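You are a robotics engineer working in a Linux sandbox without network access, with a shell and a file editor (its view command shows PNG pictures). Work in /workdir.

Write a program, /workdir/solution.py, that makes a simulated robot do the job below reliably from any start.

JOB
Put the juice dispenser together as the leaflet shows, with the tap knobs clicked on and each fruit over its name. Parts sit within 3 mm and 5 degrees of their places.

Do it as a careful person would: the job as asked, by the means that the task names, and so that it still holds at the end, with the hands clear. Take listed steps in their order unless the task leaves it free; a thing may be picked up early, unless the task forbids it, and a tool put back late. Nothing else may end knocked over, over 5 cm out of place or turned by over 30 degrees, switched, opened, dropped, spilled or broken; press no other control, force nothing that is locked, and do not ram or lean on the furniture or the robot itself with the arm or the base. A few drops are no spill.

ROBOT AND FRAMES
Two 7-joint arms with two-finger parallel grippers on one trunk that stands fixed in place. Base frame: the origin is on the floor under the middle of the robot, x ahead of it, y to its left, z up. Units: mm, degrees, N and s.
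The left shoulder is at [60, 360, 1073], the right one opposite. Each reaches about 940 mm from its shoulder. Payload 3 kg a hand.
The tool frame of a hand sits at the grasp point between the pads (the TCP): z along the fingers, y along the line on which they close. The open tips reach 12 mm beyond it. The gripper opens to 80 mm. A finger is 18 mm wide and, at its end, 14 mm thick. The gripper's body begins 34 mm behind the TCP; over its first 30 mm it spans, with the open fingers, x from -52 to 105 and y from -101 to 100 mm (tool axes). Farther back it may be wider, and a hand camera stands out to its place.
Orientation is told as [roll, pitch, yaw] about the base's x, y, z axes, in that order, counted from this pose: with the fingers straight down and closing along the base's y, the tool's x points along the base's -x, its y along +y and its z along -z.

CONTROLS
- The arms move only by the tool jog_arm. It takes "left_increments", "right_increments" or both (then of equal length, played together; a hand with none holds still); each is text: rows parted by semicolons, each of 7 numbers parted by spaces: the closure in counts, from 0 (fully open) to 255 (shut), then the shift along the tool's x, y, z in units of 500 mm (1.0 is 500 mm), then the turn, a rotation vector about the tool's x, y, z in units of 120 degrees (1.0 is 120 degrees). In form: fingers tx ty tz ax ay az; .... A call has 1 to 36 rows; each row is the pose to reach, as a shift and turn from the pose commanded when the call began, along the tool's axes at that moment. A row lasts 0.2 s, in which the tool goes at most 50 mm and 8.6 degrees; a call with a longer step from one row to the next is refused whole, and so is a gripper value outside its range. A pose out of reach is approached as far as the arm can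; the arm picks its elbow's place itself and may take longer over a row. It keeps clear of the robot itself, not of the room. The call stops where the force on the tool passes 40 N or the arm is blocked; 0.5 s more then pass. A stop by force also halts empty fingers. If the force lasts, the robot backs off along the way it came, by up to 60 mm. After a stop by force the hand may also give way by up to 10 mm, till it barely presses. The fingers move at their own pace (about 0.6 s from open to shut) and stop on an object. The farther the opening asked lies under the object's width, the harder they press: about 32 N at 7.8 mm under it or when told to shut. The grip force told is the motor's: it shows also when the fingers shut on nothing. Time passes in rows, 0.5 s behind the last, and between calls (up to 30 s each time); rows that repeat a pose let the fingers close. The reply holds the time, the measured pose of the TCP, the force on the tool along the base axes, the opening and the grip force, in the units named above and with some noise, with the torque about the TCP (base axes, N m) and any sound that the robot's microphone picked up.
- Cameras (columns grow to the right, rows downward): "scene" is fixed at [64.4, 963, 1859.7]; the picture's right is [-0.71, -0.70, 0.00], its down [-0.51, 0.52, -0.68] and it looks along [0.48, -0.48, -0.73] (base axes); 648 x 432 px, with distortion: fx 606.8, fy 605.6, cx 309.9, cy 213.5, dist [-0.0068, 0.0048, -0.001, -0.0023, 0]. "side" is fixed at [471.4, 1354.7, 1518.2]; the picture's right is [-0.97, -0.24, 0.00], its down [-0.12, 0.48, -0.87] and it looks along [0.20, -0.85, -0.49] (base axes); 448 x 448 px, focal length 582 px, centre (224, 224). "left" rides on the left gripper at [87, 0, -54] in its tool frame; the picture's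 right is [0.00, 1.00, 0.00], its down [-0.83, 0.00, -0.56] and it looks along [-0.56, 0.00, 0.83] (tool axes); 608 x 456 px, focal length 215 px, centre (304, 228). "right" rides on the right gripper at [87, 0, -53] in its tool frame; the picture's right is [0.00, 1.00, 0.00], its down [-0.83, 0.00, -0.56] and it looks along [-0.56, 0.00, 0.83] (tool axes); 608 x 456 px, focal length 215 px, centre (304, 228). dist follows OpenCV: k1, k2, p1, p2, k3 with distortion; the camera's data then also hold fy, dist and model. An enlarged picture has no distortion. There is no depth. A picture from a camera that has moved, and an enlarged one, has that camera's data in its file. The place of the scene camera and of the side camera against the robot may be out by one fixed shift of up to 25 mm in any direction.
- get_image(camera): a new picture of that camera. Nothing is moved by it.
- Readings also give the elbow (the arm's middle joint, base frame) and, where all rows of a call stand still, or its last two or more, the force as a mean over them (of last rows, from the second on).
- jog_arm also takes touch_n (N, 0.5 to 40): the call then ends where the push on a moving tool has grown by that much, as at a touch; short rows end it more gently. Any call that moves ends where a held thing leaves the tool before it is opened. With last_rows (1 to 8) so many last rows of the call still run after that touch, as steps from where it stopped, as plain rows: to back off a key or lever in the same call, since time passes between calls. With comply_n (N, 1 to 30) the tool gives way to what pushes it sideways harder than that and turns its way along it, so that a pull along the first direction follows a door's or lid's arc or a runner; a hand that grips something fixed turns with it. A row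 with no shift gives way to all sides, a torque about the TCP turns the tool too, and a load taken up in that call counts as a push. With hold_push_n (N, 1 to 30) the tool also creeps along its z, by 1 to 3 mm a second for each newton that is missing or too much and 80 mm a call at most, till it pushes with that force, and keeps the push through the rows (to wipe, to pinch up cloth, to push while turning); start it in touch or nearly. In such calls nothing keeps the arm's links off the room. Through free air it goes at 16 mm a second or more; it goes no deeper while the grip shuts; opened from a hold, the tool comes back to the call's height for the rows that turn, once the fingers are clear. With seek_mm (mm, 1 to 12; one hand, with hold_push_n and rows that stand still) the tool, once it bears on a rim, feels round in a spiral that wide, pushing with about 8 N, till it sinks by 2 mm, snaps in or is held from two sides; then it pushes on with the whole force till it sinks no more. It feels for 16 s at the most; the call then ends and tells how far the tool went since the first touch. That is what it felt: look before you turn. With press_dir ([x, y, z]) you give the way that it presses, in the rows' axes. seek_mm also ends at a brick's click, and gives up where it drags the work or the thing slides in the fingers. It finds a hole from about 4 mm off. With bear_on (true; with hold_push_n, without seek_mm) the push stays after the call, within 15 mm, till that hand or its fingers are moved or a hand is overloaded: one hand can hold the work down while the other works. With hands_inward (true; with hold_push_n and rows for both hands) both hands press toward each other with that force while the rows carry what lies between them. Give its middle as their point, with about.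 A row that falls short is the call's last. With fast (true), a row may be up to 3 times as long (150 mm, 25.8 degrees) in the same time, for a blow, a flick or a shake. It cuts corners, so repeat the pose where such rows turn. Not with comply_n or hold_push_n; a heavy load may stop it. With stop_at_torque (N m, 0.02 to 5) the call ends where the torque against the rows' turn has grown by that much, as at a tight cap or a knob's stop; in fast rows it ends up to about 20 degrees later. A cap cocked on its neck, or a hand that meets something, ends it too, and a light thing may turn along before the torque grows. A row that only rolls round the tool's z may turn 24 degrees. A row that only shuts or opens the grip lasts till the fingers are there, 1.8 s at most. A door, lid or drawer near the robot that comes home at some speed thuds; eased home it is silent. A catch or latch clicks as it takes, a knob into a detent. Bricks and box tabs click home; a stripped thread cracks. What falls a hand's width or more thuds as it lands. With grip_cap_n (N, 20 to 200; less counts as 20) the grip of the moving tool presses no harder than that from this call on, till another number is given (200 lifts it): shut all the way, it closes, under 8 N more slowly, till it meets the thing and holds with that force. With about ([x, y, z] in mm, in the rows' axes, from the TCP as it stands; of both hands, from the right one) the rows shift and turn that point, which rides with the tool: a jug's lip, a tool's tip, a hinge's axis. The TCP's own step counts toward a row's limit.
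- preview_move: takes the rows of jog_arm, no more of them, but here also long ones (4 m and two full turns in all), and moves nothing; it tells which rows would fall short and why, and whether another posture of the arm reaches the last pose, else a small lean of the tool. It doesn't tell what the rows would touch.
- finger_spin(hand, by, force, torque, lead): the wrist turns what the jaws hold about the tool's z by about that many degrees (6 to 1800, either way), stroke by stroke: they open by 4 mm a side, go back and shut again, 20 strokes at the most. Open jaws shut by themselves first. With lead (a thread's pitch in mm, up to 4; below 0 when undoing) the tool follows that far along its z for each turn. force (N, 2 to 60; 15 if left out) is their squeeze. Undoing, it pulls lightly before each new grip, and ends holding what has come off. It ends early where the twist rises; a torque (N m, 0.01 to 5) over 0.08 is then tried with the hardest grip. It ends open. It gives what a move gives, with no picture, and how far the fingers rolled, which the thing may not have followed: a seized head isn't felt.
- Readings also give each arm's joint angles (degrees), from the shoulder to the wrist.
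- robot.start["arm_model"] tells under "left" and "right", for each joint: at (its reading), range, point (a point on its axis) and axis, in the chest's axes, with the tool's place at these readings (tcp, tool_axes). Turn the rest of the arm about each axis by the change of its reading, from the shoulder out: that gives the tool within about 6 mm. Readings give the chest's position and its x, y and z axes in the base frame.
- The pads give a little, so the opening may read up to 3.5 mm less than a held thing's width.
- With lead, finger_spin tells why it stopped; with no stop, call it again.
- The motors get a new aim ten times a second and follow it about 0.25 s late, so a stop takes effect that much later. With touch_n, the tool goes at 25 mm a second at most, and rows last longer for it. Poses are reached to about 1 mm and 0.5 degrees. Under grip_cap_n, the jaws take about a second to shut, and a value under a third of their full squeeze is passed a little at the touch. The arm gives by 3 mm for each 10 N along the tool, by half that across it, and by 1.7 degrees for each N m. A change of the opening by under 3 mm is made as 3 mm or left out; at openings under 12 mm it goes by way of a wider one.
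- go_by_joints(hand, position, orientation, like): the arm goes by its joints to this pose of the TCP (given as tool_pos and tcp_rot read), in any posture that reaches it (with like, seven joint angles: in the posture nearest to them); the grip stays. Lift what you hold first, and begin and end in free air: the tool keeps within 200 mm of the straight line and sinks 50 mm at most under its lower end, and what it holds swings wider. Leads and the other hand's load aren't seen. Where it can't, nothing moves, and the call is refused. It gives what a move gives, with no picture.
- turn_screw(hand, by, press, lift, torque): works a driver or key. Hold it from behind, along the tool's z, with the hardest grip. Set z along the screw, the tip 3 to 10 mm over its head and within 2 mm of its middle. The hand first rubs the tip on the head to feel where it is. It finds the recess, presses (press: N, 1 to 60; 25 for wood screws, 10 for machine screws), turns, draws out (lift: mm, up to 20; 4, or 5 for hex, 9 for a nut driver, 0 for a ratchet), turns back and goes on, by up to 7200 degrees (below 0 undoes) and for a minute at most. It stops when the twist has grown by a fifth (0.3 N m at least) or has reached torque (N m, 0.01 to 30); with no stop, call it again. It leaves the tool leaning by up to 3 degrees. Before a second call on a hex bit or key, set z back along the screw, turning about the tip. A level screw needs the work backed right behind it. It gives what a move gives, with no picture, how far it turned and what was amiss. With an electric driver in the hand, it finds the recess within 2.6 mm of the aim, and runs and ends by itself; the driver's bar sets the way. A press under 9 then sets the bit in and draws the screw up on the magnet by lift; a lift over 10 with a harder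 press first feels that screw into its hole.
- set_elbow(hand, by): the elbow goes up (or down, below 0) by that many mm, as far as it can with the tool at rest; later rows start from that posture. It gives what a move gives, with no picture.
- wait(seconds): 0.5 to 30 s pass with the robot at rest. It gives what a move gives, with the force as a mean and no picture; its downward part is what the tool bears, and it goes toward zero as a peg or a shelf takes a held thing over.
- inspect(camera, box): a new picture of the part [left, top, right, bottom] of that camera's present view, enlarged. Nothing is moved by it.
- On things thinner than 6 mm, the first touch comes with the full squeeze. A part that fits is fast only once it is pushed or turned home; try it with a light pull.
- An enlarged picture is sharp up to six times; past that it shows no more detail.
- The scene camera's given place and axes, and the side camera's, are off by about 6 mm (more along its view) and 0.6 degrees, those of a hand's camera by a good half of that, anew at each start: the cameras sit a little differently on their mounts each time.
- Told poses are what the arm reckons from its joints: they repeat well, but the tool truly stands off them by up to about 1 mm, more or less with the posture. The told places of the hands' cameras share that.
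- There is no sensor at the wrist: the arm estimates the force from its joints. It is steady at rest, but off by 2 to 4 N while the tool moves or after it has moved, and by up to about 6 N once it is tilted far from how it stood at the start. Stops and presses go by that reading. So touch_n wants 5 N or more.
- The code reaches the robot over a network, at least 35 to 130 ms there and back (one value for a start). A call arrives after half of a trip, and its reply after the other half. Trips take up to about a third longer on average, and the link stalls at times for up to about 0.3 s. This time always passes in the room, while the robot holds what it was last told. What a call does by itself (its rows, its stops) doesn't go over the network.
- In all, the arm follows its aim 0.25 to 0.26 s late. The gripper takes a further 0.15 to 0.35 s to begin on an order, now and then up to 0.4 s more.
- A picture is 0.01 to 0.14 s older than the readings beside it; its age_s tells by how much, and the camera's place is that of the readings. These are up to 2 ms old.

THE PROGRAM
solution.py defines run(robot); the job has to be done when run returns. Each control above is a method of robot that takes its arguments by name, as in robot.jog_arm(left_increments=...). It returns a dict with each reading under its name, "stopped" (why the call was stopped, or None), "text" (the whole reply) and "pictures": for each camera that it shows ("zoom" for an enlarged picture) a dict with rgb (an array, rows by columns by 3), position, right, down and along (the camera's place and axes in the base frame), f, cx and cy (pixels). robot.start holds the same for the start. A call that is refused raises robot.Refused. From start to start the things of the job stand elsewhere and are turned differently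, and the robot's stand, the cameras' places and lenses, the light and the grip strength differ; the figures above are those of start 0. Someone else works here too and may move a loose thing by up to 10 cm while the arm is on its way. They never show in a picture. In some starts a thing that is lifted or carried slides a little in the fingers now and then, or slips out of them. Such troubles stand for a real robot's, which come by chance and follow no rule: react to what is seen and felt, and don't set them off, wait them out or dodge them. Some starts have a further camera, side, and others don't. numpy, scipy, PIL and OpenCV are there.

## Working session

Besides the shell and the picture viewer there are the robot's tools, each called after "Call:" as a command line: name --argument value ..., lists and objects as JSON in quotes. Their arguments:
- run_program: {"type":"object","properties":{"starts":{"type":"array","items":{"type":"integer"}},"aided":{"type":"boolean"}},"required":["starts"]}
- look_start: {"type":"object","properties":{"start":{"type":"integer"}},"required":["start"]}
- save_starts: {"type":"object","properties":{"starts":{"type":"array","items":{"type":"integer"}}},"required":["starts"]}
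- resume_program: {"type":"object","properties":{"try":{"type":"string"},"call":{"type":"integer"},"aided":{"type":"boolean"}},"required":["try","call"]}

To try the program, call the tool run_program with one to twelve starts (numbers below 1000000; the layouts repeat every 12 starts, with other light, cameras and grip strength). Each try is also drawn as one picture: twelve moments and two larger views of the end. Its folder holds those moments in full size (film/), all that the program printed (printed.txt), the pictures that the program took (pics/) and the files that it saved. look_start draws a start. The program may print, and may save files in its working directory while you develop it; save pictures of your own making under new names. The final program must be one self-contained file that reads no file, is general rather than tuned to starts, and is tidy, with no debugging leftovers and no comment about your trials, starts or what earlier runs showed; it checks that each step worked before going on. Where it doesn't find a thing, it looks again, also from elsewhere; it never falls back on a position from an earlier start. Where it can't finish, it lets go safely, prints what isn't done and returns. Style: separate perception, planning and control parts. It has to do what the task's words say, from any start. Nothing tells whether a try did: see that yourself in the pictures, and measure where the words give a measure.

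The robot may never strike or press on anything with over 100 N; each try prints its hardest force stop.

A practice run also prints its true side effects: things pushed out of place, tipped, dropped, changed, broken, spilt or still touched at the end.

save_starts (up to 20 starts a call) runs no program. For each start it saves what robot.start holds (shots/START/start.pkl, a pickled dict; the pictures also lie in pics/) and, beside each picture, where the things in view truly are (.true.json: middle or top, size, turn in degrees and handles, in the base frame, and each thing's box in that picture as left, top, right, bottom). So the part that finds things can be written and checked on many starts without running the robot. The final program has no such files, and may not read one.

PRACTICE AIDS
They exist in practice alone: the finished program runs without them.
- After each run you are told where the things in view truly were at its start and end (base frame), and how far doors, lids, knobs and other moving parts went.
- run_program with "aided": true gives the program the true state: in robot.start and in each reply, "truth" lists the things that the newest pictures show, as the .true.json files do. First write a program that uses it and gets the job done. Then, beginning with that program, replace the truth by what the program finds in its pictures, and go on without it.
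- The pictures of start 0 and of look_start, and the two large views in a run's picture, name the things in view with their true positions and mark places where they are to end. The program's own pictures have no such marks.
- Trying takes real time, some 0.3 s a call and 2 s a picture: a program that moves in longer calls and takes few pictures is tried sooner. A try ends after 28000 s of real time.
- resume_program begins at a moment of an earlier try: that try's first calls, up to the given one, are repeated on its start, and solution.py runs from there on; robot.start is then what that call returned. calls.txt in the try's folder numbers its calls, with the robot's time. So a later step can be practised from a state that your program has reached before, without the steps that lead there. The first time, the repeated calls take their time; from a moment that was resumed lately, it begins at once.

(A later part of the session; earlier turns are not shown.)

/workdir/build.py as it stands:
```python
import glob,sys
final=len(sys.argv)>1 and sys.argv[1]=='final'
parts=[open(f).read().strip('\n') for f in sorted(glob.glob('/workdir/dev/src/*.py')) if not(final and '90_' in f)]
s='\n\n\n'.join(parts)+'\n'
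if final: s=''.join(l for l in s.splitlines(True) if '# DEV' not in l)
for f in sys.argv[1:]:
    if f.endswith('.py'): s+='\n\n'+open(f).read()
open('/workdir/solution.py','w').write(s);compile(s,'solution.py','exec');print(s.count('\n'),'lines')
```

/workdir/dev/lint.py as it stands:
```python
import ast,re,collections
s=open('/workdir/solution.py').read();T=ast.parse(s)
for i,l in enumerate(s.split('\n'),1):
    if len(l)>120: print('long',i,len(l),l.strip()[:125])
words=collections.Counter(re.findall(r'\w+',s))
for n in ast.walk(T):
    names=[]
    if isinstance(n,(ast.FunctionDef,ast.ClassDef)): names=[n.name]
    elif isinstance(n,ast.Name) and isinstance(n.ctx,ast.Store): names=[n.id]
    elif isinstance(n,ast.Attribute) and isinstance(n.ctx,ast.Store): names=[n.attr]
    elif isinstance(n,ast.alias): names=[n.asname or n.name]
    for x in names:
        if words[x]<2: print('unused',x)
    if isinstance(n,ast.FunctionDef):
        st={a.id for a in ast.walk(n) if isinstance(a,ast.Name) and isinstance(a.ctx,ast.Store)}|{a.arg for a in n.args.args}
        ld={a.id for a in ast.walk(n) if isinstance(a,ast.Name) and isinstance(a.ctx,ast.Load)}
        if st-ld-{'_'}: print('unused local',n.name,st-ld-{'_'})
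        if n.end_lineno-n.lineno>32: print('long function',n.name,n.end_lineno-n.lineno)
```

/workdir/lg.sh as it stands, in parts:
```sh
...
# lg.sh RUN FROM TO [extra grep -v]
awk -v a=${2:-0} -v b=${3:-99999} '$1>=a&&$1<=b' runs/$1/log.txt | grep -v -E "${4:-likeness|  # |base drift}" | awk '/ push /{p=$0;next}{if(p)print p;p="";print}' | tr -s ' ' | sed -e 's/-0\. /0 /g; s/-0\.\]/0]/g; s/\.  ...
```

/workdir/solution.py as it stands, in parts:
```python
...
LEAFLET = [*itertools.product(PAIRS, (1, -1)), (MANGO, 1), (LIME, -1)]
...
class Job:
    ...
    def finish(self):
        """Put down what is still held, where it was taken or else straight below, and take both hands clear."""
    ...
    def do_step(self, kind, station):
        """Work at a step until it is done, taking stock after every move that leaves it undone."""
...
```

```bash
cd /workdir && for f in $(grep -l "passed its limit" runs/0[23]*/log.txt); do awk -v f=$f '/=====/{s=$3" "$4} /passed its limit/{print f, s}' $f; done | awk '{print $1, $2, $3}' | sed 's#runs/##; s#/log.txt##' | tr '\n' ';'; echo; python3 build.py
```

```text
022_start16 knob -1;022_start21 seal -1;025_start16 bowl 1;025_start16 bowl 1;025_start16 bowl 1;025_start16 bowl 1;025_start16 bowl 1;025_start16 bowl 1;025_start16 bowl 1;025_start16 bowl 1;025_start16 bowl 1;025_start16 bowl 1;025_start16 bowl 1;025_start16 bowl 1;025_start16 bowl 1;025_start16 bowl 1;025_start16 bowl 1;025_start16 bowl 1;027_start12 bearing 1;027_start12 bearing 1;027_start12 bearing 1;027_start12 bearing 1;027_start12 bearing 1;027_start12 bearing 1;027_start12 bearing 1;027_start12 bearing 1;027_start12 piston 1;027_start12 piston 1;027_start12 piston 1;027_start12 piston 1;027_start12 piston 1;027_start12 piston 1;027_start12 piston 1;027_start12 piston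 1;027_start12 piston 1;027_start12 piston 1;027_start12 piston 1;027_start12 piston 1;027_start12 piston 1;027_start12 piston 1;027_start12 piston 1;028_start37 bearing 1;028_start37 bearing -1;028_start42 seal 1;028_start46 bearing 1;030_start3 seal 1;030_start7 lime -1;030_start7 lime -1;030_start7 lime -1;
2406 lines
```

Call:
run_program --starts '[80,82]'

```text
start 80: the program ran to its end; ended at 1236 s after 690 calls; force stops 0; side effects: none; picture: runs/039_start80/film.png
truly, at the start (base frame, mm): drip pan middle [616.0, 305.0, 751.0], turned -106.0 degrees; drip grid middle [631.0, 385.0, 754.0], turned -92.0 degrees; bowl seal middle [599.0, 498.0, 746.0], turned -99.0 degrees; paddle bearing middle [613.0, 597.0, 748.0], turned -65.0 degrees; dispenser bowl middle [826.0, 340.0, 802.0], turned -90.0 degrees; stirring paddle middle [707.0, 508.0, 790.0], turned -84.0 degrees; bowl lid middle [906.0, 523.0, 756.0], turned -102.0 degrees; tap piston middle [713.0, 405.0, 769.0], turned -90.0 degrees; mango topper middle [757.0, -205.0, 787.0], turned -90.0 degrees; drip pan middle [632.0, -112.0, 751.0], turned -111.0 degrees; drip grid middle [613.0, -205.0, 754.0], turned -103.0 degrees; bowl seal middle [610.0, -296.0, 746.0], turned -100.0 degrees; paddle bearing middle [714.0, -408.0, 748.0], turned -124.0 degrees; dispenser bowl middle [826.0, -140.0, 802.0], turned -90.0 degrees; stirring paddle middle [717.0, -320.0, 790.0], turned -78.0 degrees; bowl lid middle [894.0, -303.0, 756.0], turned -75.0 degrees
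truly, at the end (base frame, mm): drip pan middle [660.0, 171.0, 757.0], turned -90.0 degrees; drip grid middle [660.0, 172.0, 764.0], turned -90.0 degrees; bowl seal middle [775.0, 171.0, 876.0], turned -133.0 degrees; paddle bearing middle [775.0, 172.0, 928.0], turned -72.0 degrees; dispenser bowl middle [750.0, 172.0, 932.0], turned -90.0 degrees; stirring paddle middle [776.0, 172.0, 939.0], turned -90.0 degrees; bowl lid middle [774.0, 172.0, 1004.0], turned -133.0 degrees; tap piston middle [680.0, 172.0, 908.0], turned -90.0 degrees; mango topper middle [774.0, 172.0, 1032.0], turned -75.0 degrees; drip pan middle [659.0, 28.0, 757.0], turned -90.0 degrees; drip grid middle [659.0, 28.0, 764.0], turned -90.0 degrees; bowl seal middle [775.0, 27.0, 876.0], turned -84.0 degrees; paddle bearing middle [775.0, 28.0, 928.0], turned -122.0 degrees; dispenser bowl middle [751.0, 28.0, 932.0], turned -90.0 degrees; stirring paddle middle [775.0, 29.0, 939.0], turned -90.0 degrees; bowl lid middle [775.0, 28.0, 1004.0], turned -45.0 degrees

start 82: the program ran to its end; ended at 1269 s after 724 calls; force stops 0; side effects: none; picture: runs/039_start82/film.png
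truly, at the start (base frame, mm): drip pan middle [635.0, 192.0, 751.0], turned -93.0 degrees; drip grid middle [631.0, 269.0, 754.0], turned -88.0 degrees; bowl seal middle [611.0, 355.0, 746.0], turned -92.0 degrees; paddle bearing middle [574.0, 436.0, 748.0], turned -58.0 degrees; dispenser bowl middle [826.0, 240.0, 802.0], turned -90.0 degrees; stirring paddle middle [704.0, 432.0, 790.0], turned -85.0 degrees; bowl lid middle [873.0, 412.0, 756.0], turned -101.0 degrees; tap piston middle [713.0, 305.0, 769.0], turned -90.0 degrees; mango topper middle [757.0, -305.0, 787.0], turned -90.0 degrees; drip pan middle [633.0, -229.0, 751.0], turned -90.0 degrees; drip grid middle [637.0, -312.0, 754.0], turned -90.0 degrees; bowl seal middle [597.0, -392.0, 746.0], turned -84.0 degrees; paddle bearing middle [674.0, -366.0, 748.0], turned -121.0 degrees; dispenser bowl middle [826.0, -240.0, 802.0], turned -90.0 degrees; stirring paddle middle [714.0, -442.0, 790.0], turned -84.0 degrees; bowl lid middle [844.0, -431.0, 756.0], turned -94.0 degrees
truly, at the end (base frame, mm): drip pan middle [659.0, 71.0, 757.0], turned -90.0 degrees; drip grid middle [660.0, 72.0, 764.0], turned -90.0 degrees; bowl seal middle [775.0, 72.0, 876.0], turned -91.0 degrees; paddle bearing middle [775.0, 72.0, 928.0], turned -73.0 degrees; dispenser bowl middle [752.0, 72.0, 932.0], turned -89.0 degrees; stirring paddle middle [775.0, 72.0, 939.0], turned -90.0 degrees; bowl lid middle [775.0, 72.0, 1004.0], turned -116.0 degrees; tap piston middle [681.0, 70.0, 908.0], turned -87.0 degrees; mango topper middle [775.0, 72.0, 1032.0], turned -60.0 degrees; drip pan middle [660.0, -73.0, 757.0], turned -90.0 degrees; drip grid middle [661.0, -72.0, 764.0], turned -90.0 degrees; bowl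 seal middle [775.0, -72.0, 876.0], turned -88.0 degrees; paddle bearing middle [775.0, -72.0, 928.0], turned -150.0 degrees; dispenser bowl middle [751.0, -72.0, 932.0], turned -90.0 degrees; stirring paddle middle [775.0, -72.0, 939.0], turned 0.0 degrees; bowl lid middle [775.0, -72.0, 1004.0], turned -76.0 degrees
drip pan: it is no longer where it was
piston: it slipped out of the fingers
lid: it slipped out of the fingers
```

```bash
cd /workdir && python3 build.py final && ls runs | tail -2 && for r in $(ls runs | tail -2); do echo $r; grep -n -i "leant\|blocked\|passed its limit\|TROUBLE" runs/$r/log.txt | cut -c1-160; grep -c snap runs/$r/log.txt; done
```

```text
2306 lines
039_start80
039_start82
039_start80
2
039_start82
99:   144 TROUBLE it is no longer where it was
529:   880 TROUBLE it slipped out of the fingers
664:  1118 TROUBLE it slipped out of the fingers
2
```

```bash
cd /workdir && grep -n -A8 "===== knob 1" runs/039_start80/log.txt | cut -c1-140 | head -12; cat > /tmp/body.py <<'EOF'
def trial(job):
    for kind, side in LEAFLET[14:16]:
        job.do_step(kind, side)
    job.finish()
EOF
V=$(grep -A12 "===== knob 1" runs/039_start80/log.txt | grep -m1 -o "# [0-9]*" | cut -c3-); echo $V; cp solution.py dev/solution_040.py; rm -rf dev/src_040; cp -r dev/src dev/src_040; python3 dev/res.py 039_start80 $V /tmp/body.py
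```

```text
540:   938 ===== knob 1
541-   948   parked -1 [ -10.   19.  -17.   93.    6.   69. -164.]
542-   948 move 1 [707. 284. 760. 120. -30.] [165. -30.] 5.2 0 0 41.5
543-   953   # 79
544-   953     likeness knob [0.83 1.  ] d[-0.1 -0.9  0. ] r[-0. -0.  0.]
545-   955   # 80
546-   955     likeness knob [0.92 1.  ] d[ 0.7 -1.5  0. ] r[0. 0. 0.]
547-   955   track d[ 0.7 -1.5  0. ] r[0. 0. 0.] 
548-   962   grip 26.7 [  10.   44.   -5.  105.   69.   30. -114.]
79
2424 lines
view 79 is call 520
```

Call:
resume_program --try "035_start80" --call 519

```text
start 80: the program ran to its end; ended at 1048 s after 66 calls; force stops 0; side effects: none; picture: runs/040_start80/film.png
truly, at the start (base frame, mm): drip pan middle [616.0, 305.0, 751.0], turned -106.0 degrees; drip grid middle [631.0, 385.0, 754.0], turned -92.0 degrees; bowl seal middle [599.0, 498.0, 746.0], turned -99.0 degrees; paddle bearing middle [613.0, 597.0, 748.0], turned -65.0 degrees; dispenser bowl middle [826.0, 340.0, 802.0], turned -90.0 degrees; stirring paddle middle [707.0, 508.0, 790.0], turned -84.0 degrees; bowl lid middle [906.0, 523.0, 756.0], turned -102.0 degrees; tap piston middle [713.0, 405.0, 769.0], turned -90.0 degrees; mango topper middle [757.0, -205.0, 787.0], turned -90.0 degrees; drip pan middle [632.0, -112.0, 751.0], turned -111.0 degrees; drip grid middle [613.0, -205.0, 754.0], turned -103.0 degrees; bowl seal middle [610.0, -296.0, 746.0], turned -100.0 degrees; paddle bearing middle [714.0, -408.0, 748.0], turned -124.0 degrees; dispenser bowl middle [826.0, -140.0, 802.0], turned -90.0 degrees; stirring paddle middle [717.0, -320.0, 790.0], turned -78.0 degrees; bowl lid middle [894.0, -303.0, 756.0], turned -75.0 degrees
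truly, at the end (base frame, mm): drip pan middle [660.0, 171.0, 757.0], turned -90.0 degrees; drip grid middle [660.0, 172.0, 764.0], turned -90.0 degrees; bowl seal middle [775.0, 172.0, 876.0], turned -132.0 degrees; paddle bearing middle [775.0, 172.0, 928.0], turned -73.0 degrees; dispenser bowl middle [751.0, 172.0, 932.0], turned -88.0 degrees; stirring paddle middle [776.0, 172.0, 939.0], turned -90.0 degrees; bowl lid middle [906.0, 523.0, 756.0], turned -102.0 degrees; tap piston middle [681.0, 171.0, 909.0], turned -89.0 degrees; mango topper middle [757.0, -205.0, 787.0], turned -90.0 degrees; drip pan middle [660.0, 28.0, 757.0], turned -90.0 degrees; drip grid middle [661.0, 28.0, 764.0], turned -90.0 degrees; bowl seal middle [775.0, 27.0, 876.0], turned -83.0 degrees; paddle bearing middle [775.0, 28.0, 928.0], turned -122.0 degrees; dispenser bowl middle [751.0, 27.0, 932.0], turned -91.0 degrees; stirring paddle middle [775.0, 28.0, 939.0], turned -90.0 degrees; bowl lid middle [894.0, -303.0, 756.0], turned -75.0 degrees
knob: things have been moved
```

```bash
cd /workdir && python3 build.py final; r=$(ls runs | tail -1); echo $r; grep -v "push\|hand 0\|  # " runs/$r/log.txt | cut -c1-170 | head -60
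```

```text
2306 lines
040_start80
     0 ===== knob 1
     0 move 1 [707. 284. 760. 120. -30.] [165. -30.] 5.2 0 0 41.5
   944     likeness knob [0. 1.] d[0.3 0.1 0. ] r[0. 0. 0.]
   944   gone knob [707.99 282.28 751.98]
   944   found knob 0.85 [782. 350. 752.] 0 
   944 TROUBLE things have been moved
   947 ===== knob 1
   947 move 1 [781. 350. 764. 135. -10.] [180. -10.] 2.3 0 1 41.5
   951     likeness lime [0.96 1.  ] d[ 0.4  0.4 -0. ] r[ 0. -0. -0.]
   951     likeness knob [0.89 1.  ] d[-0.5  0.2  0. ] r[0. 0. 0.]
   955     likeness knob [0.94 0.89] d[-0.1 -0.6  0. ] r[0. 0. 0.]
   955   track d[-0.1 -0.6  0. ] r[0. 0. 0.] 
   962   grip 26.7 [ 16.  55. -20.  86.  37.  38. -68.]
   969   in hand d[ 0.1  0.  -0.7] r[ 0.   0.1 -0. ] 
   969   drift d[ 0.6 -0.5  0. ] r[0. 0. 0.]
   971   above [ 53.  24. -38. 111.  18.  41.   6.] 
   973     ! stopped in row 5 (left hand): the force on the tool changed by as much as was asked; the commanded p ["stopped in row 5 (left hand): the force on the tool ch
   978   gap 1.8 False
   979     ! None ['heard: snap']
   979   gap 0.7 True
   984   seat [ 1.1  1.3 10.2 11.4  0. ] [0.97 0.97 0.49 0.53 0.97]
   984   left d 1.097291281015714 
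   984 ===== knob -1
   992   parked 1 [ 17.  26. -51.  93.  20.  72. -37.]
   992   untwist [ 17.  26. -51.  93.  20.  72. -37.]
   994   -> [-25.  18.  -0.  93.   0.  69. -25.]
   994 move -1 [ 708.  -90.  760. -120.  -20.] [-165.  -20.] 3.6 0 0 41.5
  1001     likeness knob [0.95 1.  ] d[1.4 0.1 0. ] r[ 0. -0.  0.]
  1003     likeness knob [0.95 1.  ] d[ 1.5 -0.3  0. ] r[-0. -0. -0.]
  1003   track d[ 1.5 -0.3  0. ] r[-0. -0. -0.] 
  1011   grip 26.7 [ 21.  49.   2.  97.  32.  21. -67.]
  1016   in hand d[ 0.  -0.1 -0.6] r[ 0. -0. -0.] 
  1016   drift d[-0.4  0.3  0. ] r[0. 0. 0.]
  1020   above [ 54.  33. -24.  99.  12.  32.  11.] 
  1022     ! stopped in row 5 (right hand): the force on the tool changed by as much as was asked; the commanded  ["stopped in row 5 (right hand): the force on the tool c
  1026   gap 1.9 False
  1030     ! None ['heard: snap']
  1030   gap -0.1 True
  1034   seat [ 0.   0.1  9.2 11.2 -0. ] [0.94 0.95 0.46 0.36 0.94]
  1034   left d 0.14580559498506318 
  1046   parked -1 [ 13.  24. -45.  93.  18.  71. -51.]
  1046   untwist [ 13.  24. -45.  93.  18.  71. -51.]
  1048   -> [-24.  18.  -1.  93.   1.  69. -40.]
```

```bash
cd /workdir && python3 build.py final && cmp solution.py dev/solution_040.py && echo "final = 040" && python3 dev/lint.py; grep -n "DEV\|log(\|open(" solution.py | head; awk 'length>120' solution.py | wc -l
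```

```text
2306 lines
final = 040
unused local outline {'eye'}
unused local outline {'eye'}
621:        logs = np.log((self.rgb + 4) / self.camera.grey)
0
```

Call:
run_program --starts '[84,85,86,87,88,89,90,91,92,93,94,95]'

```text
start 84: the program ran to its end; ended at 1240 s after 681 calls; force stops 0; side effects: none; picture: runs/041_start84/film.png
truly, at the start (base frame, mm): drip pan middle [611.0, 303.0, 751.0], turned -87.0 degrees; drip grid middle [597.0, 377.0, 754.0], turned -91.0 degrees; bowl seal middle [592.0, 452.0, 746.0], turned -98.0 degrees; paddle bearing middle [697.0, 594.0, 748.0], turned -63.0 degrees; dispenser bowl middle [826.0, 340.0, 802.0], turned -90.0 degrees; stirring paddle middle [705.0, 503.0, 790.0], turned -95.0 degrees; bowl lid middle [843.0, 516.0, 756.0], turned -74.0 degrees; tap piston middle [713.0, 405.0, 769.0], turned -90.0 degrees; mango topper middle [757.0, -205.0, 787.0], turned -90.0 degrees; drip pan middle [625.0, -101.0, 751.0], turned -108.0 degrees; drip grid middle [635.0, -201.0, 754.0], turned -76.0 degrees; bowl seal middle [645.0, -277.0, 746.0], turned -91.0 degrees; paddle bearing middle [640.0, -384.0, 748.0], turned -67.0 degrees; dispenser bowl middle [826.0, -140.0, 802.0], turned -90.0 degrees; stirring paddle middle [727.0, -309.0, 790.0], turned -94.0 degrees; bowl lid middle [852.0, -312.0, 756.0], turned -90.0 degrees
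truly, at the end (base frame, mm): drip pan middle [659.0, 171.0, 757.0], turned -90.0 degrees; drip grid middle [659.0, 171.0, 764.0], turned -90.0 degrees; bowl seal middle [775.0, 171.0, 876.0], turned -113.0 degrees; paddle bearing middle [775.0, 172.0, 928.0], turned -79.0 degrees; dispenser bowl middle [751.0, 172.0, 932.0], turned -89.0 degrees; stirring paddle middle [775.0, 172.0, 939.0], turned -90.0 degrees; bowl lid middle [776.0, 172.0, 1004.0], turned -104.0 degrees; tap piston middle [681.0, 172.0, 909.0], turned -90.0 degrees; mango topper middle [776.0, 171.0, 1032.0], turned -73.0 degrees; drip pan middle [661.0, 27.0, 757.0], turned -90.0 degrees; drip grid middle [660.0, 26.0, 764.0], turned -90.0 degrees; bowl seal middle [775.0, 28.0, 877.0], turned -92.0 degrees; dispenser bowl middle [750.0, 28.0, 932.0], turned -91.0 degrees; stirring paddle middle [775.0, 29.0, 939.0], turned -90.0 degrees; bowl lid middle [775.0, 28.0, 1004.0], turned -60.0 degrees; tap piston middle [679.0, 29.0, 908.0], turned -106.0 degrees

start 85: the program ran to its end; ended at 1238 s after 716 calls; force stops 0; side effects: none; picture: runs/041_start85/film.png
truly, at the start (base frame, mm): drip pan middle [635.0, 198.0, 751.0], turned -77.0 degrees; drip grid middle [619.0, 294.0, 754.0], turned -95.0 degrees; bowl seal middle [594.0, 380.0, 746.0], turned -91.0 degrees; paddle bearing middle [666.0, 347.0, 748.0], turned -111.0 degrees; dispenser bowl middle [826.0, 240.0, 802.0], turned -90.0 degrees; stirring paddle middle [729.0, 399.0, 790.0], turned -85.0 degrees; bowl lid middle [855.0, 408.0, 756.0], turned -88.0 degrees; tap piston middle [713.0, 305.0, 769.0], turned -90.0 degrees; mango topper middle [757.0, -305.0, 787.0], turned -90.0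 degrees; drip pan middle [626.0, -193.0, 751.0], turned -113.0 degrees; drip grid middle [634.0, -292.0, 754.0], turned -78.0 degrees; bowl seal middle [652.0, -393.0, 746.0], turned -106.0 degrees; paddle bearing middle [594.0, -412.0, 748.0], turned -89.0 degrees; dispenser bowl middle [826.0, -240.0, 802.0], turned -90.0 degrees; stirring paddle middle [783.0, -390.0, 790.0], turned -70.0 degrees; bowl lid middle [927.0, -396.0, 756.0], turned -86.0 degrees
truly, at the end (base frame, mm): drip pan middle [660.0, 71.0, 757.0], turned -90.0 degrees; drip grid middle [660.0, 71.0, 764.0], turned -90.0 degrees; bowl seal middle [775.0, 72.0, 876.0], turned -90.0 degrees; paddle bearing middle [775.0, 72.0, 928.0], turned -111.0 degrees; dispenser bowl middle [750.0, 72.0, 932.0], turned -89.0 degrees; stirring paddle middle [775.0, 72.0, 939.0], turned -90.0 degrees; bowl lid middle [775.0, 71.0, 1004.0], turned -104.0 degrees; tap piston middle [680.0, 71.0, 908.0], turned -90.0 degrees; mango topper middle [775.0, 71.0, 1032.0], turned -60.0 degrees; drip pan middle [660.0, -72.0, 757.0], turned -90.0 degrees; drip grid middle [660.0, -72.0, 764.0], turned -90.0 degrees; bowl seal middle [775.0, -72.0, 876.0], turned -107.0 degrees; dispenser bowl middle [751.0, -72.0, 932.0], turned -90.0 degrees; stirring paddle middle [776.0, -72.0, 940.0], turned 0.0 degrees; bowl lid middle [774.0, -72.0, 1004.0], turned -72.0 degrees; tap piston middle [680.0, -71.0, 908.0], turned -90.0 degrees
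lime: it slipped out of the fingers

start 86: the program ran to its end; ended at 1177 s after 687 calls; force stops 0; side effects: none; picture: runs/041_start86/film.png
truly, at the start (base frame, mm): drip pan middle [626.0, 209.0, 751.0], turned -59.0 degrees; drip grid middle [606.0, 297.0, 754.0], turned -89.0 degrees; bowl seal middle [591.0, 390.0, 746.0], turned -78.0 degrees; paddle bearing middle [658.0, 464.0, 748.0], turned -78.0 degrees; dispenser bowl middle [826.0, 240.0, 802.0], turned -90.0 degrees; stirring paddle middle [702.0, 396.0, 790.0], turned -93.0 degrees; bowl lid middle [848.0, 425.0, 756.0], turned -101.0 degrees; tap piston middle [713.0, 305.0, 769.0], turned -90.0 degrees; mango topper middle [757.0, -305.0, 787.0], turned -90.0 degrees; drip pan middle [630.0, -202.0, 751.0], turned -92.0 degrees; drip grid middle [629.0, -284.0, 754.0], turned -74.0 degrees; bowl seal middle [638.0, -380.0, 746.0], turned -99.0 degrees; paddle bearing middle [571.0, -359.0, 748.0], turned -121.0 degrees; dispenser bowl middle [826.0, -240.0, 802.0], turned -90.0 degrees; stirring paddle middle [733.0, -419.0, 790.0], turned -99.0 degrees; bowl lid middle [891.0, -396.0, 756.0], turned -103.0 degrees
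truly, at the end (base frame, mm): drip pan middle [659.0, 72.0, 757.0], turned -90.0 degrees; drip grid middle [660.0, 73.0, 764.0], turned -90.0 degrees; bowl seal middle [775.0, 72.0, 876.0], turned -109.0 degrees; paddle bearing middle [775.0, 72.0, 928.0], turned -78.0 degrees; dispenser bowl middle [751.0, 72.0, 932.0], turned -89.0 degrees; stirring paddle middle [776.0, 72.0, 939.0], turned -90.0 degrees; bowl lid middle [774.0, 73.0, 1004.0], turned -117.0 degrees; tap piston middle [679.0, 71.0, 908.0], turned -89.0 degrees; mango topper middle [774.0, 72.0, 1032.0], turned -60.0 degrees; drip pan middle [660.0, -72.0, 757.0], turned -90.0 degrees; drip grid middle [661.0, -72.0, 764.0], turned -90.0 degrees; bowl seal middle [775.0, -71.0, 876.0], turned -99.0 degrees; dispenser bowl middle [751.0, -72.0, 932.0], turned -90.0 degrees; stirring paddle middle [775.0, -71.0, 939.0], turned -90.0 degrees; bowl lid middle [775.0, -72.0, 1004.0], turned -88.0 degrees; tap piston middle [680.0, -71.0, 909.0], turned -91.0 degrees

start 87: the program ran to its end; ended at 1401 s after 819 calls; force stops 0; side effects: none; picture: runs/041_start87/film.png
truly, at the start (base frame, mm): drip pan middle [603.0, 318.0, 751.0], turned -83.0 degrees; drip grid middle [628.0, 399.0, 754.0], turned -88.0 degrees; bowl seal middle [600.0, 489.0, 746.0], turned -95.0 degrees; paddle bearing middle [612.0, 595.0, 748.0], turned -61.0 degrees; dispenser bowl middle [826.0, 340.0, 802.0], turned -90.0 degrees; stirring paddle middle [705.0, 519.0, 790.0], turned -84.0 degrees; bowl lid middle [842.0, 521.0, 756.0], turned -93.0 degrees; tap piston middle [713.0, 405.0, 769.0], turned -90.0 degrees; mango topper middle [757.0, -205.0, 787.0], turned -90.0 degrees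; drip pan middle [623.0, -100.0, 751.0], turned -80.0 degrees; drip grid middle [613.0, -207.0, 754.0], turned -83.0 degrees; bowl seal middle [600.0, -290.0, 746.0], turned -81.0 degrees; paddle bearing middle [637.0, -372.0, 748.0], turned -126.0 degrees; dispenser bowl middle [826.0, -140.0, 802.0], turned -90.0 degrees; stirring paddle middle [704.0, -290.0, 790.0], turned -93.0 degrees; bowl lid middle [861.0, -317.0, 756.0], turned -105.0 degrees
truly, at the end (base frame, mm): drip pan middle [659.0, 172.0, 757.0], turned -90.0 degrees; drip grid middle [659.0, 172.0, 764.0], turned -91.0 degrees; bowl seal middle [775.0, 172.0, 876.0], turned -94.0 degrees; paddle bearing middle [775.0, 171.0, 928.0], turned -74.0 degrees; dispenser bowl middle [751.0, 172.0, 932.0], turned -90.0 degrees; stirring paddle middle [775.0, 172.0, 939.0], turned -90.0 degrees; bowl lid middle [775.0, 171.0, 1004.0], turned -124.0 degrees; tap piston middle [680.0, 173.0, 908.0], turned -95.0 degrees; mango topper middle [775.0, 171.0, 1032.0], turned -72.0 degrees; drip pan middle [660.0, 29.0, 757.0], turned -90.0 degrees; drip grid middle [661.0, 28.0, 764.0], turned -90.0 degrees; bowl seal middle [776.0, 28.0, 876.0], turned -8.0 degrees; paddle bearing middle [775.0, 28.0, 928.0], turned -117.0 degrees; dispenser bowl middle [752.0, 27.0, 932.0], turned -90.0 degrees; stirring paddle middle [776.0, 28.0, 939.0], turned -90.0 degrees; bowl lid middle [776.0, 28.0, 1004.0], turned -79.0 degrees
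bowl: it slipped out of the fingers
piston: it slipped out of the fingers

start 88: the program ran to its end; ended at 1204 s after 698 calls; force stops 0; side effects: none; picture: runs/041_start88/film.png
truly, at the start (base frame, mm): drip pan middle [610.0, 217.0, 751.0], turned -109.0 degrees; drip grid middle [637.0, 303.0, 754.0], turned -96.0 degrees; bowl seal middle [615.0, 380.0, 746.0], turned -89.0 degrees; paddle bearing middle [744.0, 506.0, 748.0], turned -95.0 degrees; dispenser bowl middle [826.0, 240.0, 802.0], turned -90.0 degrees; stirring paddle middle [705.0, 438.0, 790.0], turned -85.0 degrees; bowl lid middle [854.0, 397.0, 756.0], turned -92.0 degrees; tap piston middle [713.0, 305.0, 769.0], turned -90.0 degrees; mango topper middle [757.0, -305.0, 787.0], turned -90.0 degrees; drip pan middle [611.0, -213.0, 751.0], turned -82.0 degrees; drip grid middle [626.0, -310.0, 754.0], turned -92.0 degrees; bowl seal middle [611.0, -397.0, 746.0], turned -84.0 degrees; paddle bearing middle [598.0, -473.0, 748.0], turned -119.0 degrees; dispenser bowl middle [826.0, -240.0, 802.0], turned -90.0 degrees; stirring paddle middle [709.0, -398.0, 790.0], turned -86.0 degrees; bowl lid middle [850.0, -422.0, 756.0], turned -76.0 degrees
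truly, at the end (base frame, mm): drip pan middle [659.0, 71.0, 757.0], turned -90.0 degrees; drip grid middle [660.0, 71.0, 764.0], turned -90.0 degrees; bowl seal middle [775.0, 72.0, 876.0], turned -90.0 degrees; paddle bearing middle [775.0, 72.0, 928.0], turned -31.0 degrees; dispenser bowl middle [750.0, 72.0, 932.0], turned -89.0 degrees; stirring paddle middle [775.0, 72.0, 939.0], turned -90.0 degrees; bowl lid middle [775.0, 72.0, 1004.0], turned -106.0 degrees; tap piston middle [679.0, 71.0, 908.0], turned -88.0 degrees; mango topper middle [774.0, 72.0, 1032.0], turned -60.0 degrees; drip pan middle [660.0, -72.0, 757.0], turned -90.0 degrees; drip grid middle [660.0, -72.0, 764.0], turned -90.0 degrees; bowl seal middle [775.0, -72.0, 876.0], turned -55.0 degrees; dispenser bowl middle [750.0, -72.0, 932.0], turned -90.0 degrees; stirring paddle middle [775.0, -72.0, 940.0], turned -90.0 degrees; bowl lid middle [775.0, -72.0, 1004.0], turned -61.0 degrees; tap piston middle [680.0, -71.0, 908.0], turned -91.0 degrees

start 89: the program ran to its end; ended at 1219 s after 700 calls; force stops 0; side effects: none; picture: runs/041_start89/film.png
truly, at the start (base frame, mm): drip pan middle [633.0, 312.0, 751.0], turned -90.0 degrees; drip grid middle [611.0, 389.0, 754.0], turned -86.0 degrees; bowl seal middle [602.0, 481.0, 746.0], turned -67.0 degrees; paddle bearing middle [597.0, 568.0, 748.0], turned -98.0 degrees; dispenser bowl middle [826.0, 340.0, 802.0], turned -90.0 degrees; stirring paddle middle [711.0, 512.0, 790.0], turned -80.0 degrees; bowl lid middle [841.0, 517.0, 756.0], turned -91.0 degrees; tap piston middle [713.0, 405.0, 769.0], turned -90.0 degrees; mango topper middle [757.0, -205.0, 787.0], turned -90.0 degrees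; drip pan middle [602.0, -96.0, 751.0], turned -83.0 degrees; drip grid middle [622.0, -187.0, 754.0], turned -111.0 degrees; bowl seal middle [590.0, -267.0, 746.0], turned -87.0 degrees; paddle bearing middle [610.0, -324.0, 748.0], turned -77.0 degrees; dispenser bowl middle [826.0, -140.0, 802.0], turned -90.0 degrees; stirring paddle middle [716.0, -314.0, 790.0], turned -68.0 degrees; bowl lid middle [894.0, -328.0, 756.0], turned -76.0 degrees
truly, at the end (base frame, mm): drip pan middle [660.0, 172.0, 757.0], turned -90.0 degrees; drip grid middle [661.0, 172.0, 764.0], turned -90.0 degrees; bowl seal middle [775.0, 172.0, 876.0], turned -64.0 degrees; paddle bearing middle [775.0, 172.0, 928.0], turned -117.0 degrees; dispenser bowl middle [752.0, 172.0, 932.0], turned -89.0 degrees; stirring paddle middle [775.0, 172.0, 939.0], turned -89.0 degrees; bowl lid middle [775.0, 172.0, 1004.0], turned -120.0 degrees; tap piston middle [681.0, 171.0, 909.0], turned -90.0 degrees; mango topper middle [775.0, 173.0, 1032.0], turned -75.0 degrees; drip pan middle [659.0, 28.0, 757.0], turned -90.0 degrees; drip grid middle [659.0, 28.0, 764.0], turned -91.0 degrees; bowl seal middle [776.0, 28.0, 876.0], turned -12.0 degrees; paddle bearing middle [775.0, 28.0, 928.0], turned -64.0 degrees; dispenser bowl middle [751.0, 28.0, 932.0], turned -90.0 degrees; stirring paddle middle [776.0, 29.0, 939.0], turned 0.0 degrees; bowl lid middle [775.0, 28.0, 1004.0], turned -46.0 degrees

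start 90: the program ran to its end; ended at 1261 s after 699 calls; force stops 0; side effects: none; picture: runs/041_start90/film.png
truly, at the start (base frame, mm): drip pan middle [612.0, 320.0, 751.0], turned -89.0 degrees; drip grid middle [626.0, 403.0, 754.0], turned -73.0 degrees; bowl seal middle [593.0, 502.0, 746.0], turned -87.0 degrees; paddle bearing middle [688.0, 558.0, 748.0], turned -112.0 degrees; dispenser bowl middle [826.0, 340.0, 802.0], turned -90.0 degrees; stirring paddle middle [716.0, 492.0, 790.0], turned -91.0 degrees; bowl lid middle [881.0, 494.0, 756.0], turned -73.0 degrees; tap piston middle [713.0, 405.0, 769.0], turned -90.0 degrees; mango topper middle [757.0, -205.0, 787.0], turned -90.0 degrees; drip pan middle [612.0, -103.0, 751.0], turned -109.0 degrees; drip grid middle [640.0, -188.0, 754.0], turned -94.0 degrees; bowl seal middle [607.0, -275.0, 746.0], turned -70.0 degrees; paddle bearing middle [655.0, -405.0, 748.0], turned -100.0 degrees; dispenser bowl middle [826.0, -140.0, 802.0], turned -90.0 degrees; stirring paddle middle [732.0, -318.0, 790.0], turned -80.0 degrees; bowl lid middle [911.0, -326.0, 756.0], turned -118.0 degrees
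truly, at the end (base frame, mm): drip pan middle [659.0, 171.0, 757.0], turned -90.0 degrees; drip grid middle [660.0, 171.0, 764.0], turned -90.0 degrees; bowl seal middle [776.0, 171.0, 876.0], turned -102.0 degrees; paddle bearing middle [775.0, 172.0, 928.0], turned -117.0 degrees; dispenser bowl middle [751.0, 172.0, 932.0], turned -90.0 degrees; stirring paddle middle [776.0, 171.0, 939.0], turned -90.0 degrees; bowl lid middle [775.0, 172.0, 1004.0], turned -103.0 degrees; tap piston middle [680.0, 171.0, 909.0], turned -91.0 degrees; mango topper middle [775.0, 172.0, 1032.0], turned -75.0 degrees; drip pan middle [659.0, 27.0, 757.0], turned -90.0 degrees; drip grid middle [659.0, 27.0, 764.0], turned -91.0 degrees; bowl seal middle [776.0, 28.0, 876.0], turned 36.0 degrees; dispenser bowl middle [751.0, 28.0, 932.0], turned -90.0 degrees; stirring paddle middle [775.0, 27.0, 939.0], turned -99.0 degrees; bowl lid middle [775.0, 27.0, 1004.0], turned -89.0 degrees; tap piston middle [680.0, 28.0, 908.0], turned -106.0 degrees
drip grid: it is no longer where it was

start 91: the program ran to its end; ended at 1257 s after 733 calls; force stops 0; side effects: none; picture: runs/041_start91/film.png
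truly, at the start (base frame, mm): drip pan middle [619.0, 396.0, 751.0], turned -88.0 degrees; drip grid middle [634.0, 470.0, 754.0], turned -89.0 degrees; bowl seal middle [617.0, 546.0, 746.0], turned -107.0 degrees; paddle bearing middle [741.0, 707.0, 748.0], turned -123.0 degrees; dispenser bowl middle [826.0, 440.0, 802.0], turned -90.0 degrees; stirring paddle middle [712.0, 614.0, 790.0], turned -104.0 degrees; bowl lid middle [901.0, 613.0, 756.0], turned -94.0 degrees; tap piston middle [713.0, 505.0, 769.0], turned -90.0 degrees; mango topper middle [757.0, -105.0, 787.0], turned -90.0 degrees; drip pan middle [633.0, -9.0, 751.0], turned -90.0 degrees; drip grid middle [625.0, -81.0, 754.0], turned -88.0 degrees; bowl seal middle [611.0, -184.0, 746.0], turned -88.0 degrees; paddle bearing middle [598.0, -253.0, 748.0], turned -58.0 degrees; dispenser bowl middle [826.0, -40.0, 802.0], turned -90.0 degrees; stirring paddle middle [709.0, -203.0, 790.0], turned -72.0 degrees; bowl lid middle [877.0, -210.0, 756.0], turned -58.0 degrees
truly, at the end (base frame, mm): drip pan middle [660.0, 271.0, 757.0], turned -90.0 degrees; drip grid middle [660.0, 272.0, 764.0], turned -90.0 degrees; bowl seal middle [776.0, 272.0, 876.0], turned -107.0 degrees; paddle bearing middle [776.0, 272.0, 928.0], turned -137.0 degrees; dispenser bowl middle [751.0, 271.0, 932.0], turned -90.0 degrees; stirring paddle middle [776.0, 272.0, 939.0], turned -90.0 degrees; bowl lid middle [775.0, 272.0, 1004.0], turned -110.0 degrees; tap piston middle [680.0, 271.0, 908.0], turned -91.0 degrees; mango topper middle [775.0, 272.0, 1032.0], turned -60.0 degrees; drip pan middle [659.0, 127.0, 757.0], turned -90.0 degrees; drip grid middle [659.0, 128.0, 764.0], turned -90.0 degrees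; bowl seal middle [776.0, 128.0, 877.0], turned -61.0 degrees; paddle bearing middle [775.0, 127.0, 928.0], turned -9.0 degrees; dispenser bowl middle [751.0, 128.0, 932.0], turned -89.0 degrees; stirring paddle middle [775.0, 127.0, 939.0], turned 0.0 degrees; bowl lid middle [775.0, 128.0, 1004.0], turned -43.0 degrees
drip grid: it slipped out of the fingers
piston: it slipped out of the fingers

start 92: the program ran to its end; ended at 1211 s after 695 calls; force stops 0; side effects: none; picture: runs/041_start92/film.png
truly, at the start (base frame, mm): drip pan middle [616.0, 305.0, 751.0], turned -106.0 degrees; drip grid middle [631.0, 385.0, 754.0], turned -92.0 degrees; bowl seal middle [599.0, 498.0, 746.0], turned -99.0 degrees; paddle bearing middle [613.0, 597.0, 748.0], turned -65.0 degrees; dispenser bowl middle [826.0, 340.0, 802.0], turned -90.0 degrees; stirring paddle middle [707.0, 508.0, 790.0], turned -84.0 degrees; bowl lid middle [906.0, 523.0, 756.0], turned -102.0 degrees; tap piston middle [713.0, 405.0, 769.0], turned -90.0 degrees; mango topper middle [757.0, -205.0, 787.0], turned -90.0 degrees; drip pan middle [632.0, -112.0, 751.0], turned -111.0 degrees; drip grid middle [613.0, -205.0, 754.0], turned -103.0 degrees; bowl seal middle [610.0, -296.0, 746.0], turned -100.0 degrees; paddle bearing middle [714.0, -408.0, 748.0], turned -124.0 degrees; dispenser bowl middle [826.0, -140.0, 802.0], turned -90.0 degrees; stirring paddle middle [717.0, -320.0, 790.0], turned -78.0 degrees; bowl lid middle [894.0, -303.0, 756.0], turned -75.0 degrees
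truly, at the end (base frame, mm): drip pan middle [660.0, 171.0, 757.0], turned -90.0 degrees; drip grid middle [661.0, 172.0, 764.0], turned -90.0 degrees; bowl seal middle [776.0, 172.0, 876.0], turned -131.0 degrees; paddle bearing middle [775.0, 171.0, 928.0], turned -73.0 degrees; dispenser bowl middle [751.0, 171.0, 932.0], turned -90.0 degrees; stirring paddle middle [776.0, 171.0, 939.0], turned -90.0 degrees; bowl lid middle [774.0, 172.0, 1004.0], turned -133.0 degrees; tap piston middle [680.0, 171.0, 909.0], turned -90.0 degrees; mango topper middle [774.0, 172.0, 1032.0], turned -75.0 degrees; drip pan middle [659.0, 28.0, 757.0], turned -90.0 degrees; drip grid middle [660.0, 27.0, 764.0], turned -90.0 degrees; bowl seal middle [775.0, 28.0, 876.0], turned -85.0 degrees; paddle bearing middle [775.0, 28.0, 928.0], turned -124.0 degrees; dispenser bowl middle [750.0, 27.0, 932.0], turned -90.0 degrees; stirring paddle middle [775.0, 27.0, 939.0], turned -90.0 degrees; bowl lid middle [774.0, 28.0, 1004.0], turned -45.0 degrees

start 93: the program ran to its end; ended at 1269 s after 699 calls; force stops 0; side effects: none; picture: runs/041_start93/film.png
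truly, at the start (base frame, mm): drip pan middle [634.0, 304.0, 751.0], turned -92.0 degrees; drip grid middle [599.0, 395.0, 754.0], turned -77.0 degrees; bowl seal middle [602.0, 496.0, 746.0], turned -84.0 degrees; paddle bearing middle [708.0, 591.0, 748.0], turned -105.0 degrees; dispenser bowl middle [826.0, 340.0, 802.0], turned -90.0 degrees; stirring paddle middle [700.0, 491.0, 790.0], turned -95.0 degrees; bowl lid middle [861.0, 544.0, 756.0], turned -97.0 degrees; tap piston middle [713.0, 405.0, 769.0], turned -90.0 degrees; mango topper middle [757.0, -205.0, 787.0], turned -90.0 degrees; drip pan middle [616.0, -127.0, 751.0], turned -84.0 degrees; drip grid middle [626.0, -211.0, 754.0], turned -83.0 degrees; bowl seal middle [606.0, -286.0, 746.0], turned -85.0 degrees; paddle bearing middle [734.0, -395.0, 748.0], turned -91.0 degrees; dispenser bowl middle [826.0, -140.0, 802.0], turned -90.0 degrees; stirring paddle middle [754.0, -295.0, 790.0], turned -83.0 degrees; bowl lid middle [888.0, -318.0, 756.0], turned -88.0 degrees
truly, at the end (base frame, mm): drip pan middle [659.0, 171.0, 757.0], turned -90.0 degrees; drip grid middle [659.0, 172.0, 764.0], turned -90.0 degrees; bowl seal middle [775.0, 172.0, 876.0], turned -113.0 degrees; paddle bearing middle [775.0, 172.0, 928.0], turned -104.0 degrees; dispenser bowl middle [751.0, 172.0, 932.0], turned -89.0 degrees; stirring paddle middle [775.0, 171.0, 939.0], turned -90.0 degrees; bowl lid middle [775.0, 171.0, 1004.0], turned -127.0 degrees; tap piston middle [680.0, 171.0, 909.0], turned -90.0 degrees; mango topper middle [775.0, 171.0, 1032.0], turned -72.0 degrees; drip pan middle [660.0, 28.0, 757.0], turned -90.0 degrees; drip grid middle [660.0, 28.0, 764.0], turned -90.0 degrees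; bowl seal middle [775.0, 28.0, 878.0], turned 17.0 degrees; paddle bearing middle [775.0, 28.0, 928.0], turned -91.0 degrees; dispenser bowl middle [751.0, 27.0, 932.0], turned -90.0 degrees; stirring paddle middle [775.0, 28.0, 939.0], turned -90.0 degrees; bowl lid middle [775.0, 28.0, 1004.0], turned -58.0 degrees
drip pan: it is no longer where it was

start 94: the program ran to its end; ended at 1198 s after 691 calls; force stops 0; side effects: none; picture: runs/041_start94/film.png
truly, at the start (base frame, mm): drip pan middle [635.0, 192.0, 751.0], turned -93.0 degrees; drip grid middle [631.0, 269.0, 754.0], turned -88.0 degrees; bowl seal middle [611.0, 355.0, 746.0], turned -92.0 degrees; paddle bearing middle [574.0, 436.0, 748.0], turned -58.0 degrees; dispenser bowl middle [826.0, 240.0, 802.0], turned -90.0 degrees; stirring paddle middle [704.0, 432.0, 790.0], turned -85.0 degrees; bowl lid middle [873.0, 413.0, 756.0], turned -101.0 degrees; tap piston middle [713.0, 305.0, 769.0], turned -90.0 degrees; mango topper middle [757.0, -305.0, 787.0], turned -90.0 degrees; drip pan middle [633.0, -229.0, 751.0], turned -90.0 degrees; drip grid middle [637.0, -312.0, 754.0], turned -90.0 degrees; bowl seal middle [597.0, -392.0, 746.0], turned -84.0 degrees; paddle bearing middle [674.0, -366.0, 748.0], turned -121.0 degrees; dispenser bowl middle [826.0, -240.0, 802.0], turned -90.0 degrees; stirring paddle middle [714.0, -441.0, 790.0], turned -84.0 degrees; bowl lid middle [844.0, -431.0, 756.0], turned -94.0 degrees
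truly, at the end (base frame, mm): drip pan middle [659.0, 72.0, 757.0], turned -90.0 degrees; drip grid middle [659.0, 72.0, 764.0], turned -90.0 degrees; bowl seal middle [775.0, 72.0, 876.0], turned -90.0 degrees; paddle bearing middle [775.0, 72.0, 928.0], turned -73.0 degrees; dispenser bowl middle [750.0, 73.0, 932.0], turned -89.0 degrees; stirring paddle middle [775.0, 73.0, 939.0], turned -90.0 degrees; bowl lid middle [774.0, 74.0, 1004.0], turned -115.0 degrees; tap piston middle [680.0, 72.0, 909.0], turned -95.0 degrees; mango topper middle [773.0, 74.0, 1032.0], turned -60.0 degrees; drip pan middle [660.0, -71.0, 757.0], turned -90.0 degrees; drip grid middle [660.0, -71.0, 764.0], turned -90.0 degrees; bowl seal middle [775.0, -72.0, 876.0], turned -86.0 degrees; paddle bearing middle [775.0, -72.0, 928.0], turned -132.0 degrees; dispenser bowl middle [751.0, -71.0, 932.0], turned -90.0 degrees; stirring paddle middle [775.0, -71.0, 939.0], turned -1.0 degrees; bowl lid middle [774.0, -71.0, 1004.0], turned -63.0 degrees

start 95: the program ran to its end; ended at 1196 s after 695 calls; force stops 0; side effects: none; picture: runs/041_start95/film.png
truly, at the start (base frame, mm): drip pan middle [599.0, 293.0, 751.0], turned -86.0 degrees; drip grid middle [599.0, 405.0, 754.0], turned -99.0 degrees; bowl seal middle [622.0, 486.0, 746.0], turned -72.0 degrees; paddle bearing middle [613.0, 544.0, 748.0], turned -99.0 degrees; dispenser bowl middle [826.0, 340.0, 802.0], turned -90.0 degrees; stirring paddle middle [721.0, 531.0, 790.0], turned -64.0 degrees; bowl lid middle [851.0, 531.0, 756.0], turned -92.0 degrees; tap piston middle [713.0, 405.0, 769.0], turned -90.0 degrees; mango topper middle [757.0, -205.0, 787.0], turned -90.0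 degrees; drip pan middle [638.0, -90.0, 751.0], turned -91.0 degrees; drip grid middle [632.0, -187.0, 754.0], turned -105.0 degrees; bowl seal middle [593.0, -280.0, 746.0], turned -86.0 degrees; paddle bearing middle [688.0, -246.0, 748.0], turned -101.0 degrees; dispenser bowl middle [826.0, -140.0, 802.0], turned -90.0 degrees; stirring paddle middle [722.0, -325.0, 790.0], turned -106.0 degrees; bowl lid middle [855.0, -322.0, 756.0], turned -90.0 degrees
truly, at the end (base frame, mm): drip pan middle [659.0, 171.0, 757.0], turned -90.0 degrees; drip grid middle [660.0, 171.0, 764.0], turned -90.0 degrees; bowl seal middle [776.0, 171.0, 876.0], turned -101.0 degrees; paddle bearing middle [775.0, 171.0, 928.0], turned -100.0 degrees; dispenser bowl middle [751.0, 171.0, 932.0], turned -90.0 degrees; stirring paddle middle [776.0, 171.0, 939.0], turned -90.0 degrees; bowl lid middle [775.0, 172.0, 1004.0], turned -122.0 degrees; tap piston middle [680.0, 170.0, 909.0], turned -86.0 degrees; mango topper middle [775.0, 172.0, 1032.0], turned -75.0 degrees; drip pan middle [660.0, 28.0, 757.0], turned -90.0 degrees; drip grid middle [660.0, 29.0, 764.0], turned -90.0 degrees; bowl seal middle [775.0, 28.0, 876.0], turned 15.0 degrees; paddle bearing middle [775.0, 28.0, 929.0], turned -152.0 degrees; dispenser bowl middle [751.0, 27.0, 932.0], turned -90.0 degrees; stirring paddle middle [775.0, 28.0, 940.0], turned -90.0 degrees; bowl lid middle [774.0, 28.0, 1004.0], turned -60.0 degrees
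drip grid: it slipped out of the fingers
```

```bash
cd /workdir; cmp solution.py dev/solution_040.py && echo "final = 040"; cmp solution.py runs/041_start95/solution.py && echo "same as run 041"; ls runs/041_start84 | tr '\n' ' '; ls runs/041_start84/pics | wc -l; python3 dev/ends.py 041; cat dev/ends.py; grep -n -B2 -A6 "def outline" solution.py | head -50
```

```text
final = 040
same as run 041
calls.txt film film.png pics printed.txt solution.py 226
# ends.py RUN : the last two pictures (knobs; lids and fruit) of each try
import sys,glob
from PIL import Image,ImageDraw
R=sorted(sum((glob.glob(f'/workdir/runs/{r}_*') for r in sys.argv[1:]),[]));w,h=266,200
M=Image.new('RGB',(w*6,h*((len(R)+2)//3)))
for k,r in enumerate(R):
    P=sorted(glob.glob(r+'/pics/*.png'))[-2:]
    for j,p in enumerate(P):
        im=Image.open(p).convert('RGB').resize((w,h),Image.LANCZOS);ImageDraw.Draw(im).text((3,3),r.split('start')[-1],fill=(255,255,255));M.paste(im,((k%3*2+j)*w,k//3*h))
M.save('/tmp/m.png')
131-        return enter < leave
132-
133:    def outline(self, eye, spacing):
134-        rows = []
135-        bounds = np.array([self.low, self.high])
136-        facing = np.array([eye < self.low, eye > self.high])
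137-        for along, i, j in itertools.product(range(3), (0, 1), (0, 1)):
138-            p, q = (along + 1) % 3, (along + 2) % 3
139-            if facing[i, p] or facing[j, q]:
--
188-        return self.at + np.c_[r * np.cos(angles), r * np.sin(angles), np.full(len(angles), z)]
189-
190:    def outline(self, eye, spacing):
191-        rows = []
192-        ex, ey, ez = eye - self.at
193-        for k, (r, z) in enumerate(self.profile):
194-            angles = np.linspace(0, 2 * np.pi, sample_count(2 * np.pi * r, spacing), endpoint=False)
195-            sight = np.c_[ex * np.cos(angles) + ey * np.sin(angles) - r, np.full(len(angles), ez - z)]
196-            before, after = sight @ self.normals[k - 1] > 0, sight @ self.normals[k] > 0
--
225-        self.low, self.high = np.minimum(a, b), np.maximum(a, b)
226-
227:    def outline(self, eye, spacing):
228-        line = line_samples(*self.ends, spacing)
229-        return np.c_[line, np.ones(len(line))]
230-
231-
232-class Ring:
233-    """A level, circular edge without a body."""
--
237-        self.low, self.high = self.centre - [radius, radius, 0], self.centre + [radius, radius, 0]
238-
239:    def outline(self, eye, spacing):
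240-        angles = np.linspace(0, 2 * np.pi, sample_count(2 * np.pi * self.radius, spacing), endpoint=False)
241-        spokes = np.c_[np.cos(angles), np.sin(angles), 0 * angles]
242-        return np.c_[self.centre + self.radius * spokes, np.cross(UP, spokes), np.ones(len(angles))]
243-
244-
245-class Shape:
--
264-        return hidden
265-
266:    def outline(self, eye, spacing):
267-        rows = np.vstack([edge.outline(eye, spacing) for edge in self.edges])
268-        return rows[~self.hides(rows[:, :3], eye, -0.15)]
269-
270-    @lru_cache(maxsize=None)
271-    def skin(self, spacing):
272-        return np.vstack([s.skin(spacing) for s in self.solids])
--
```

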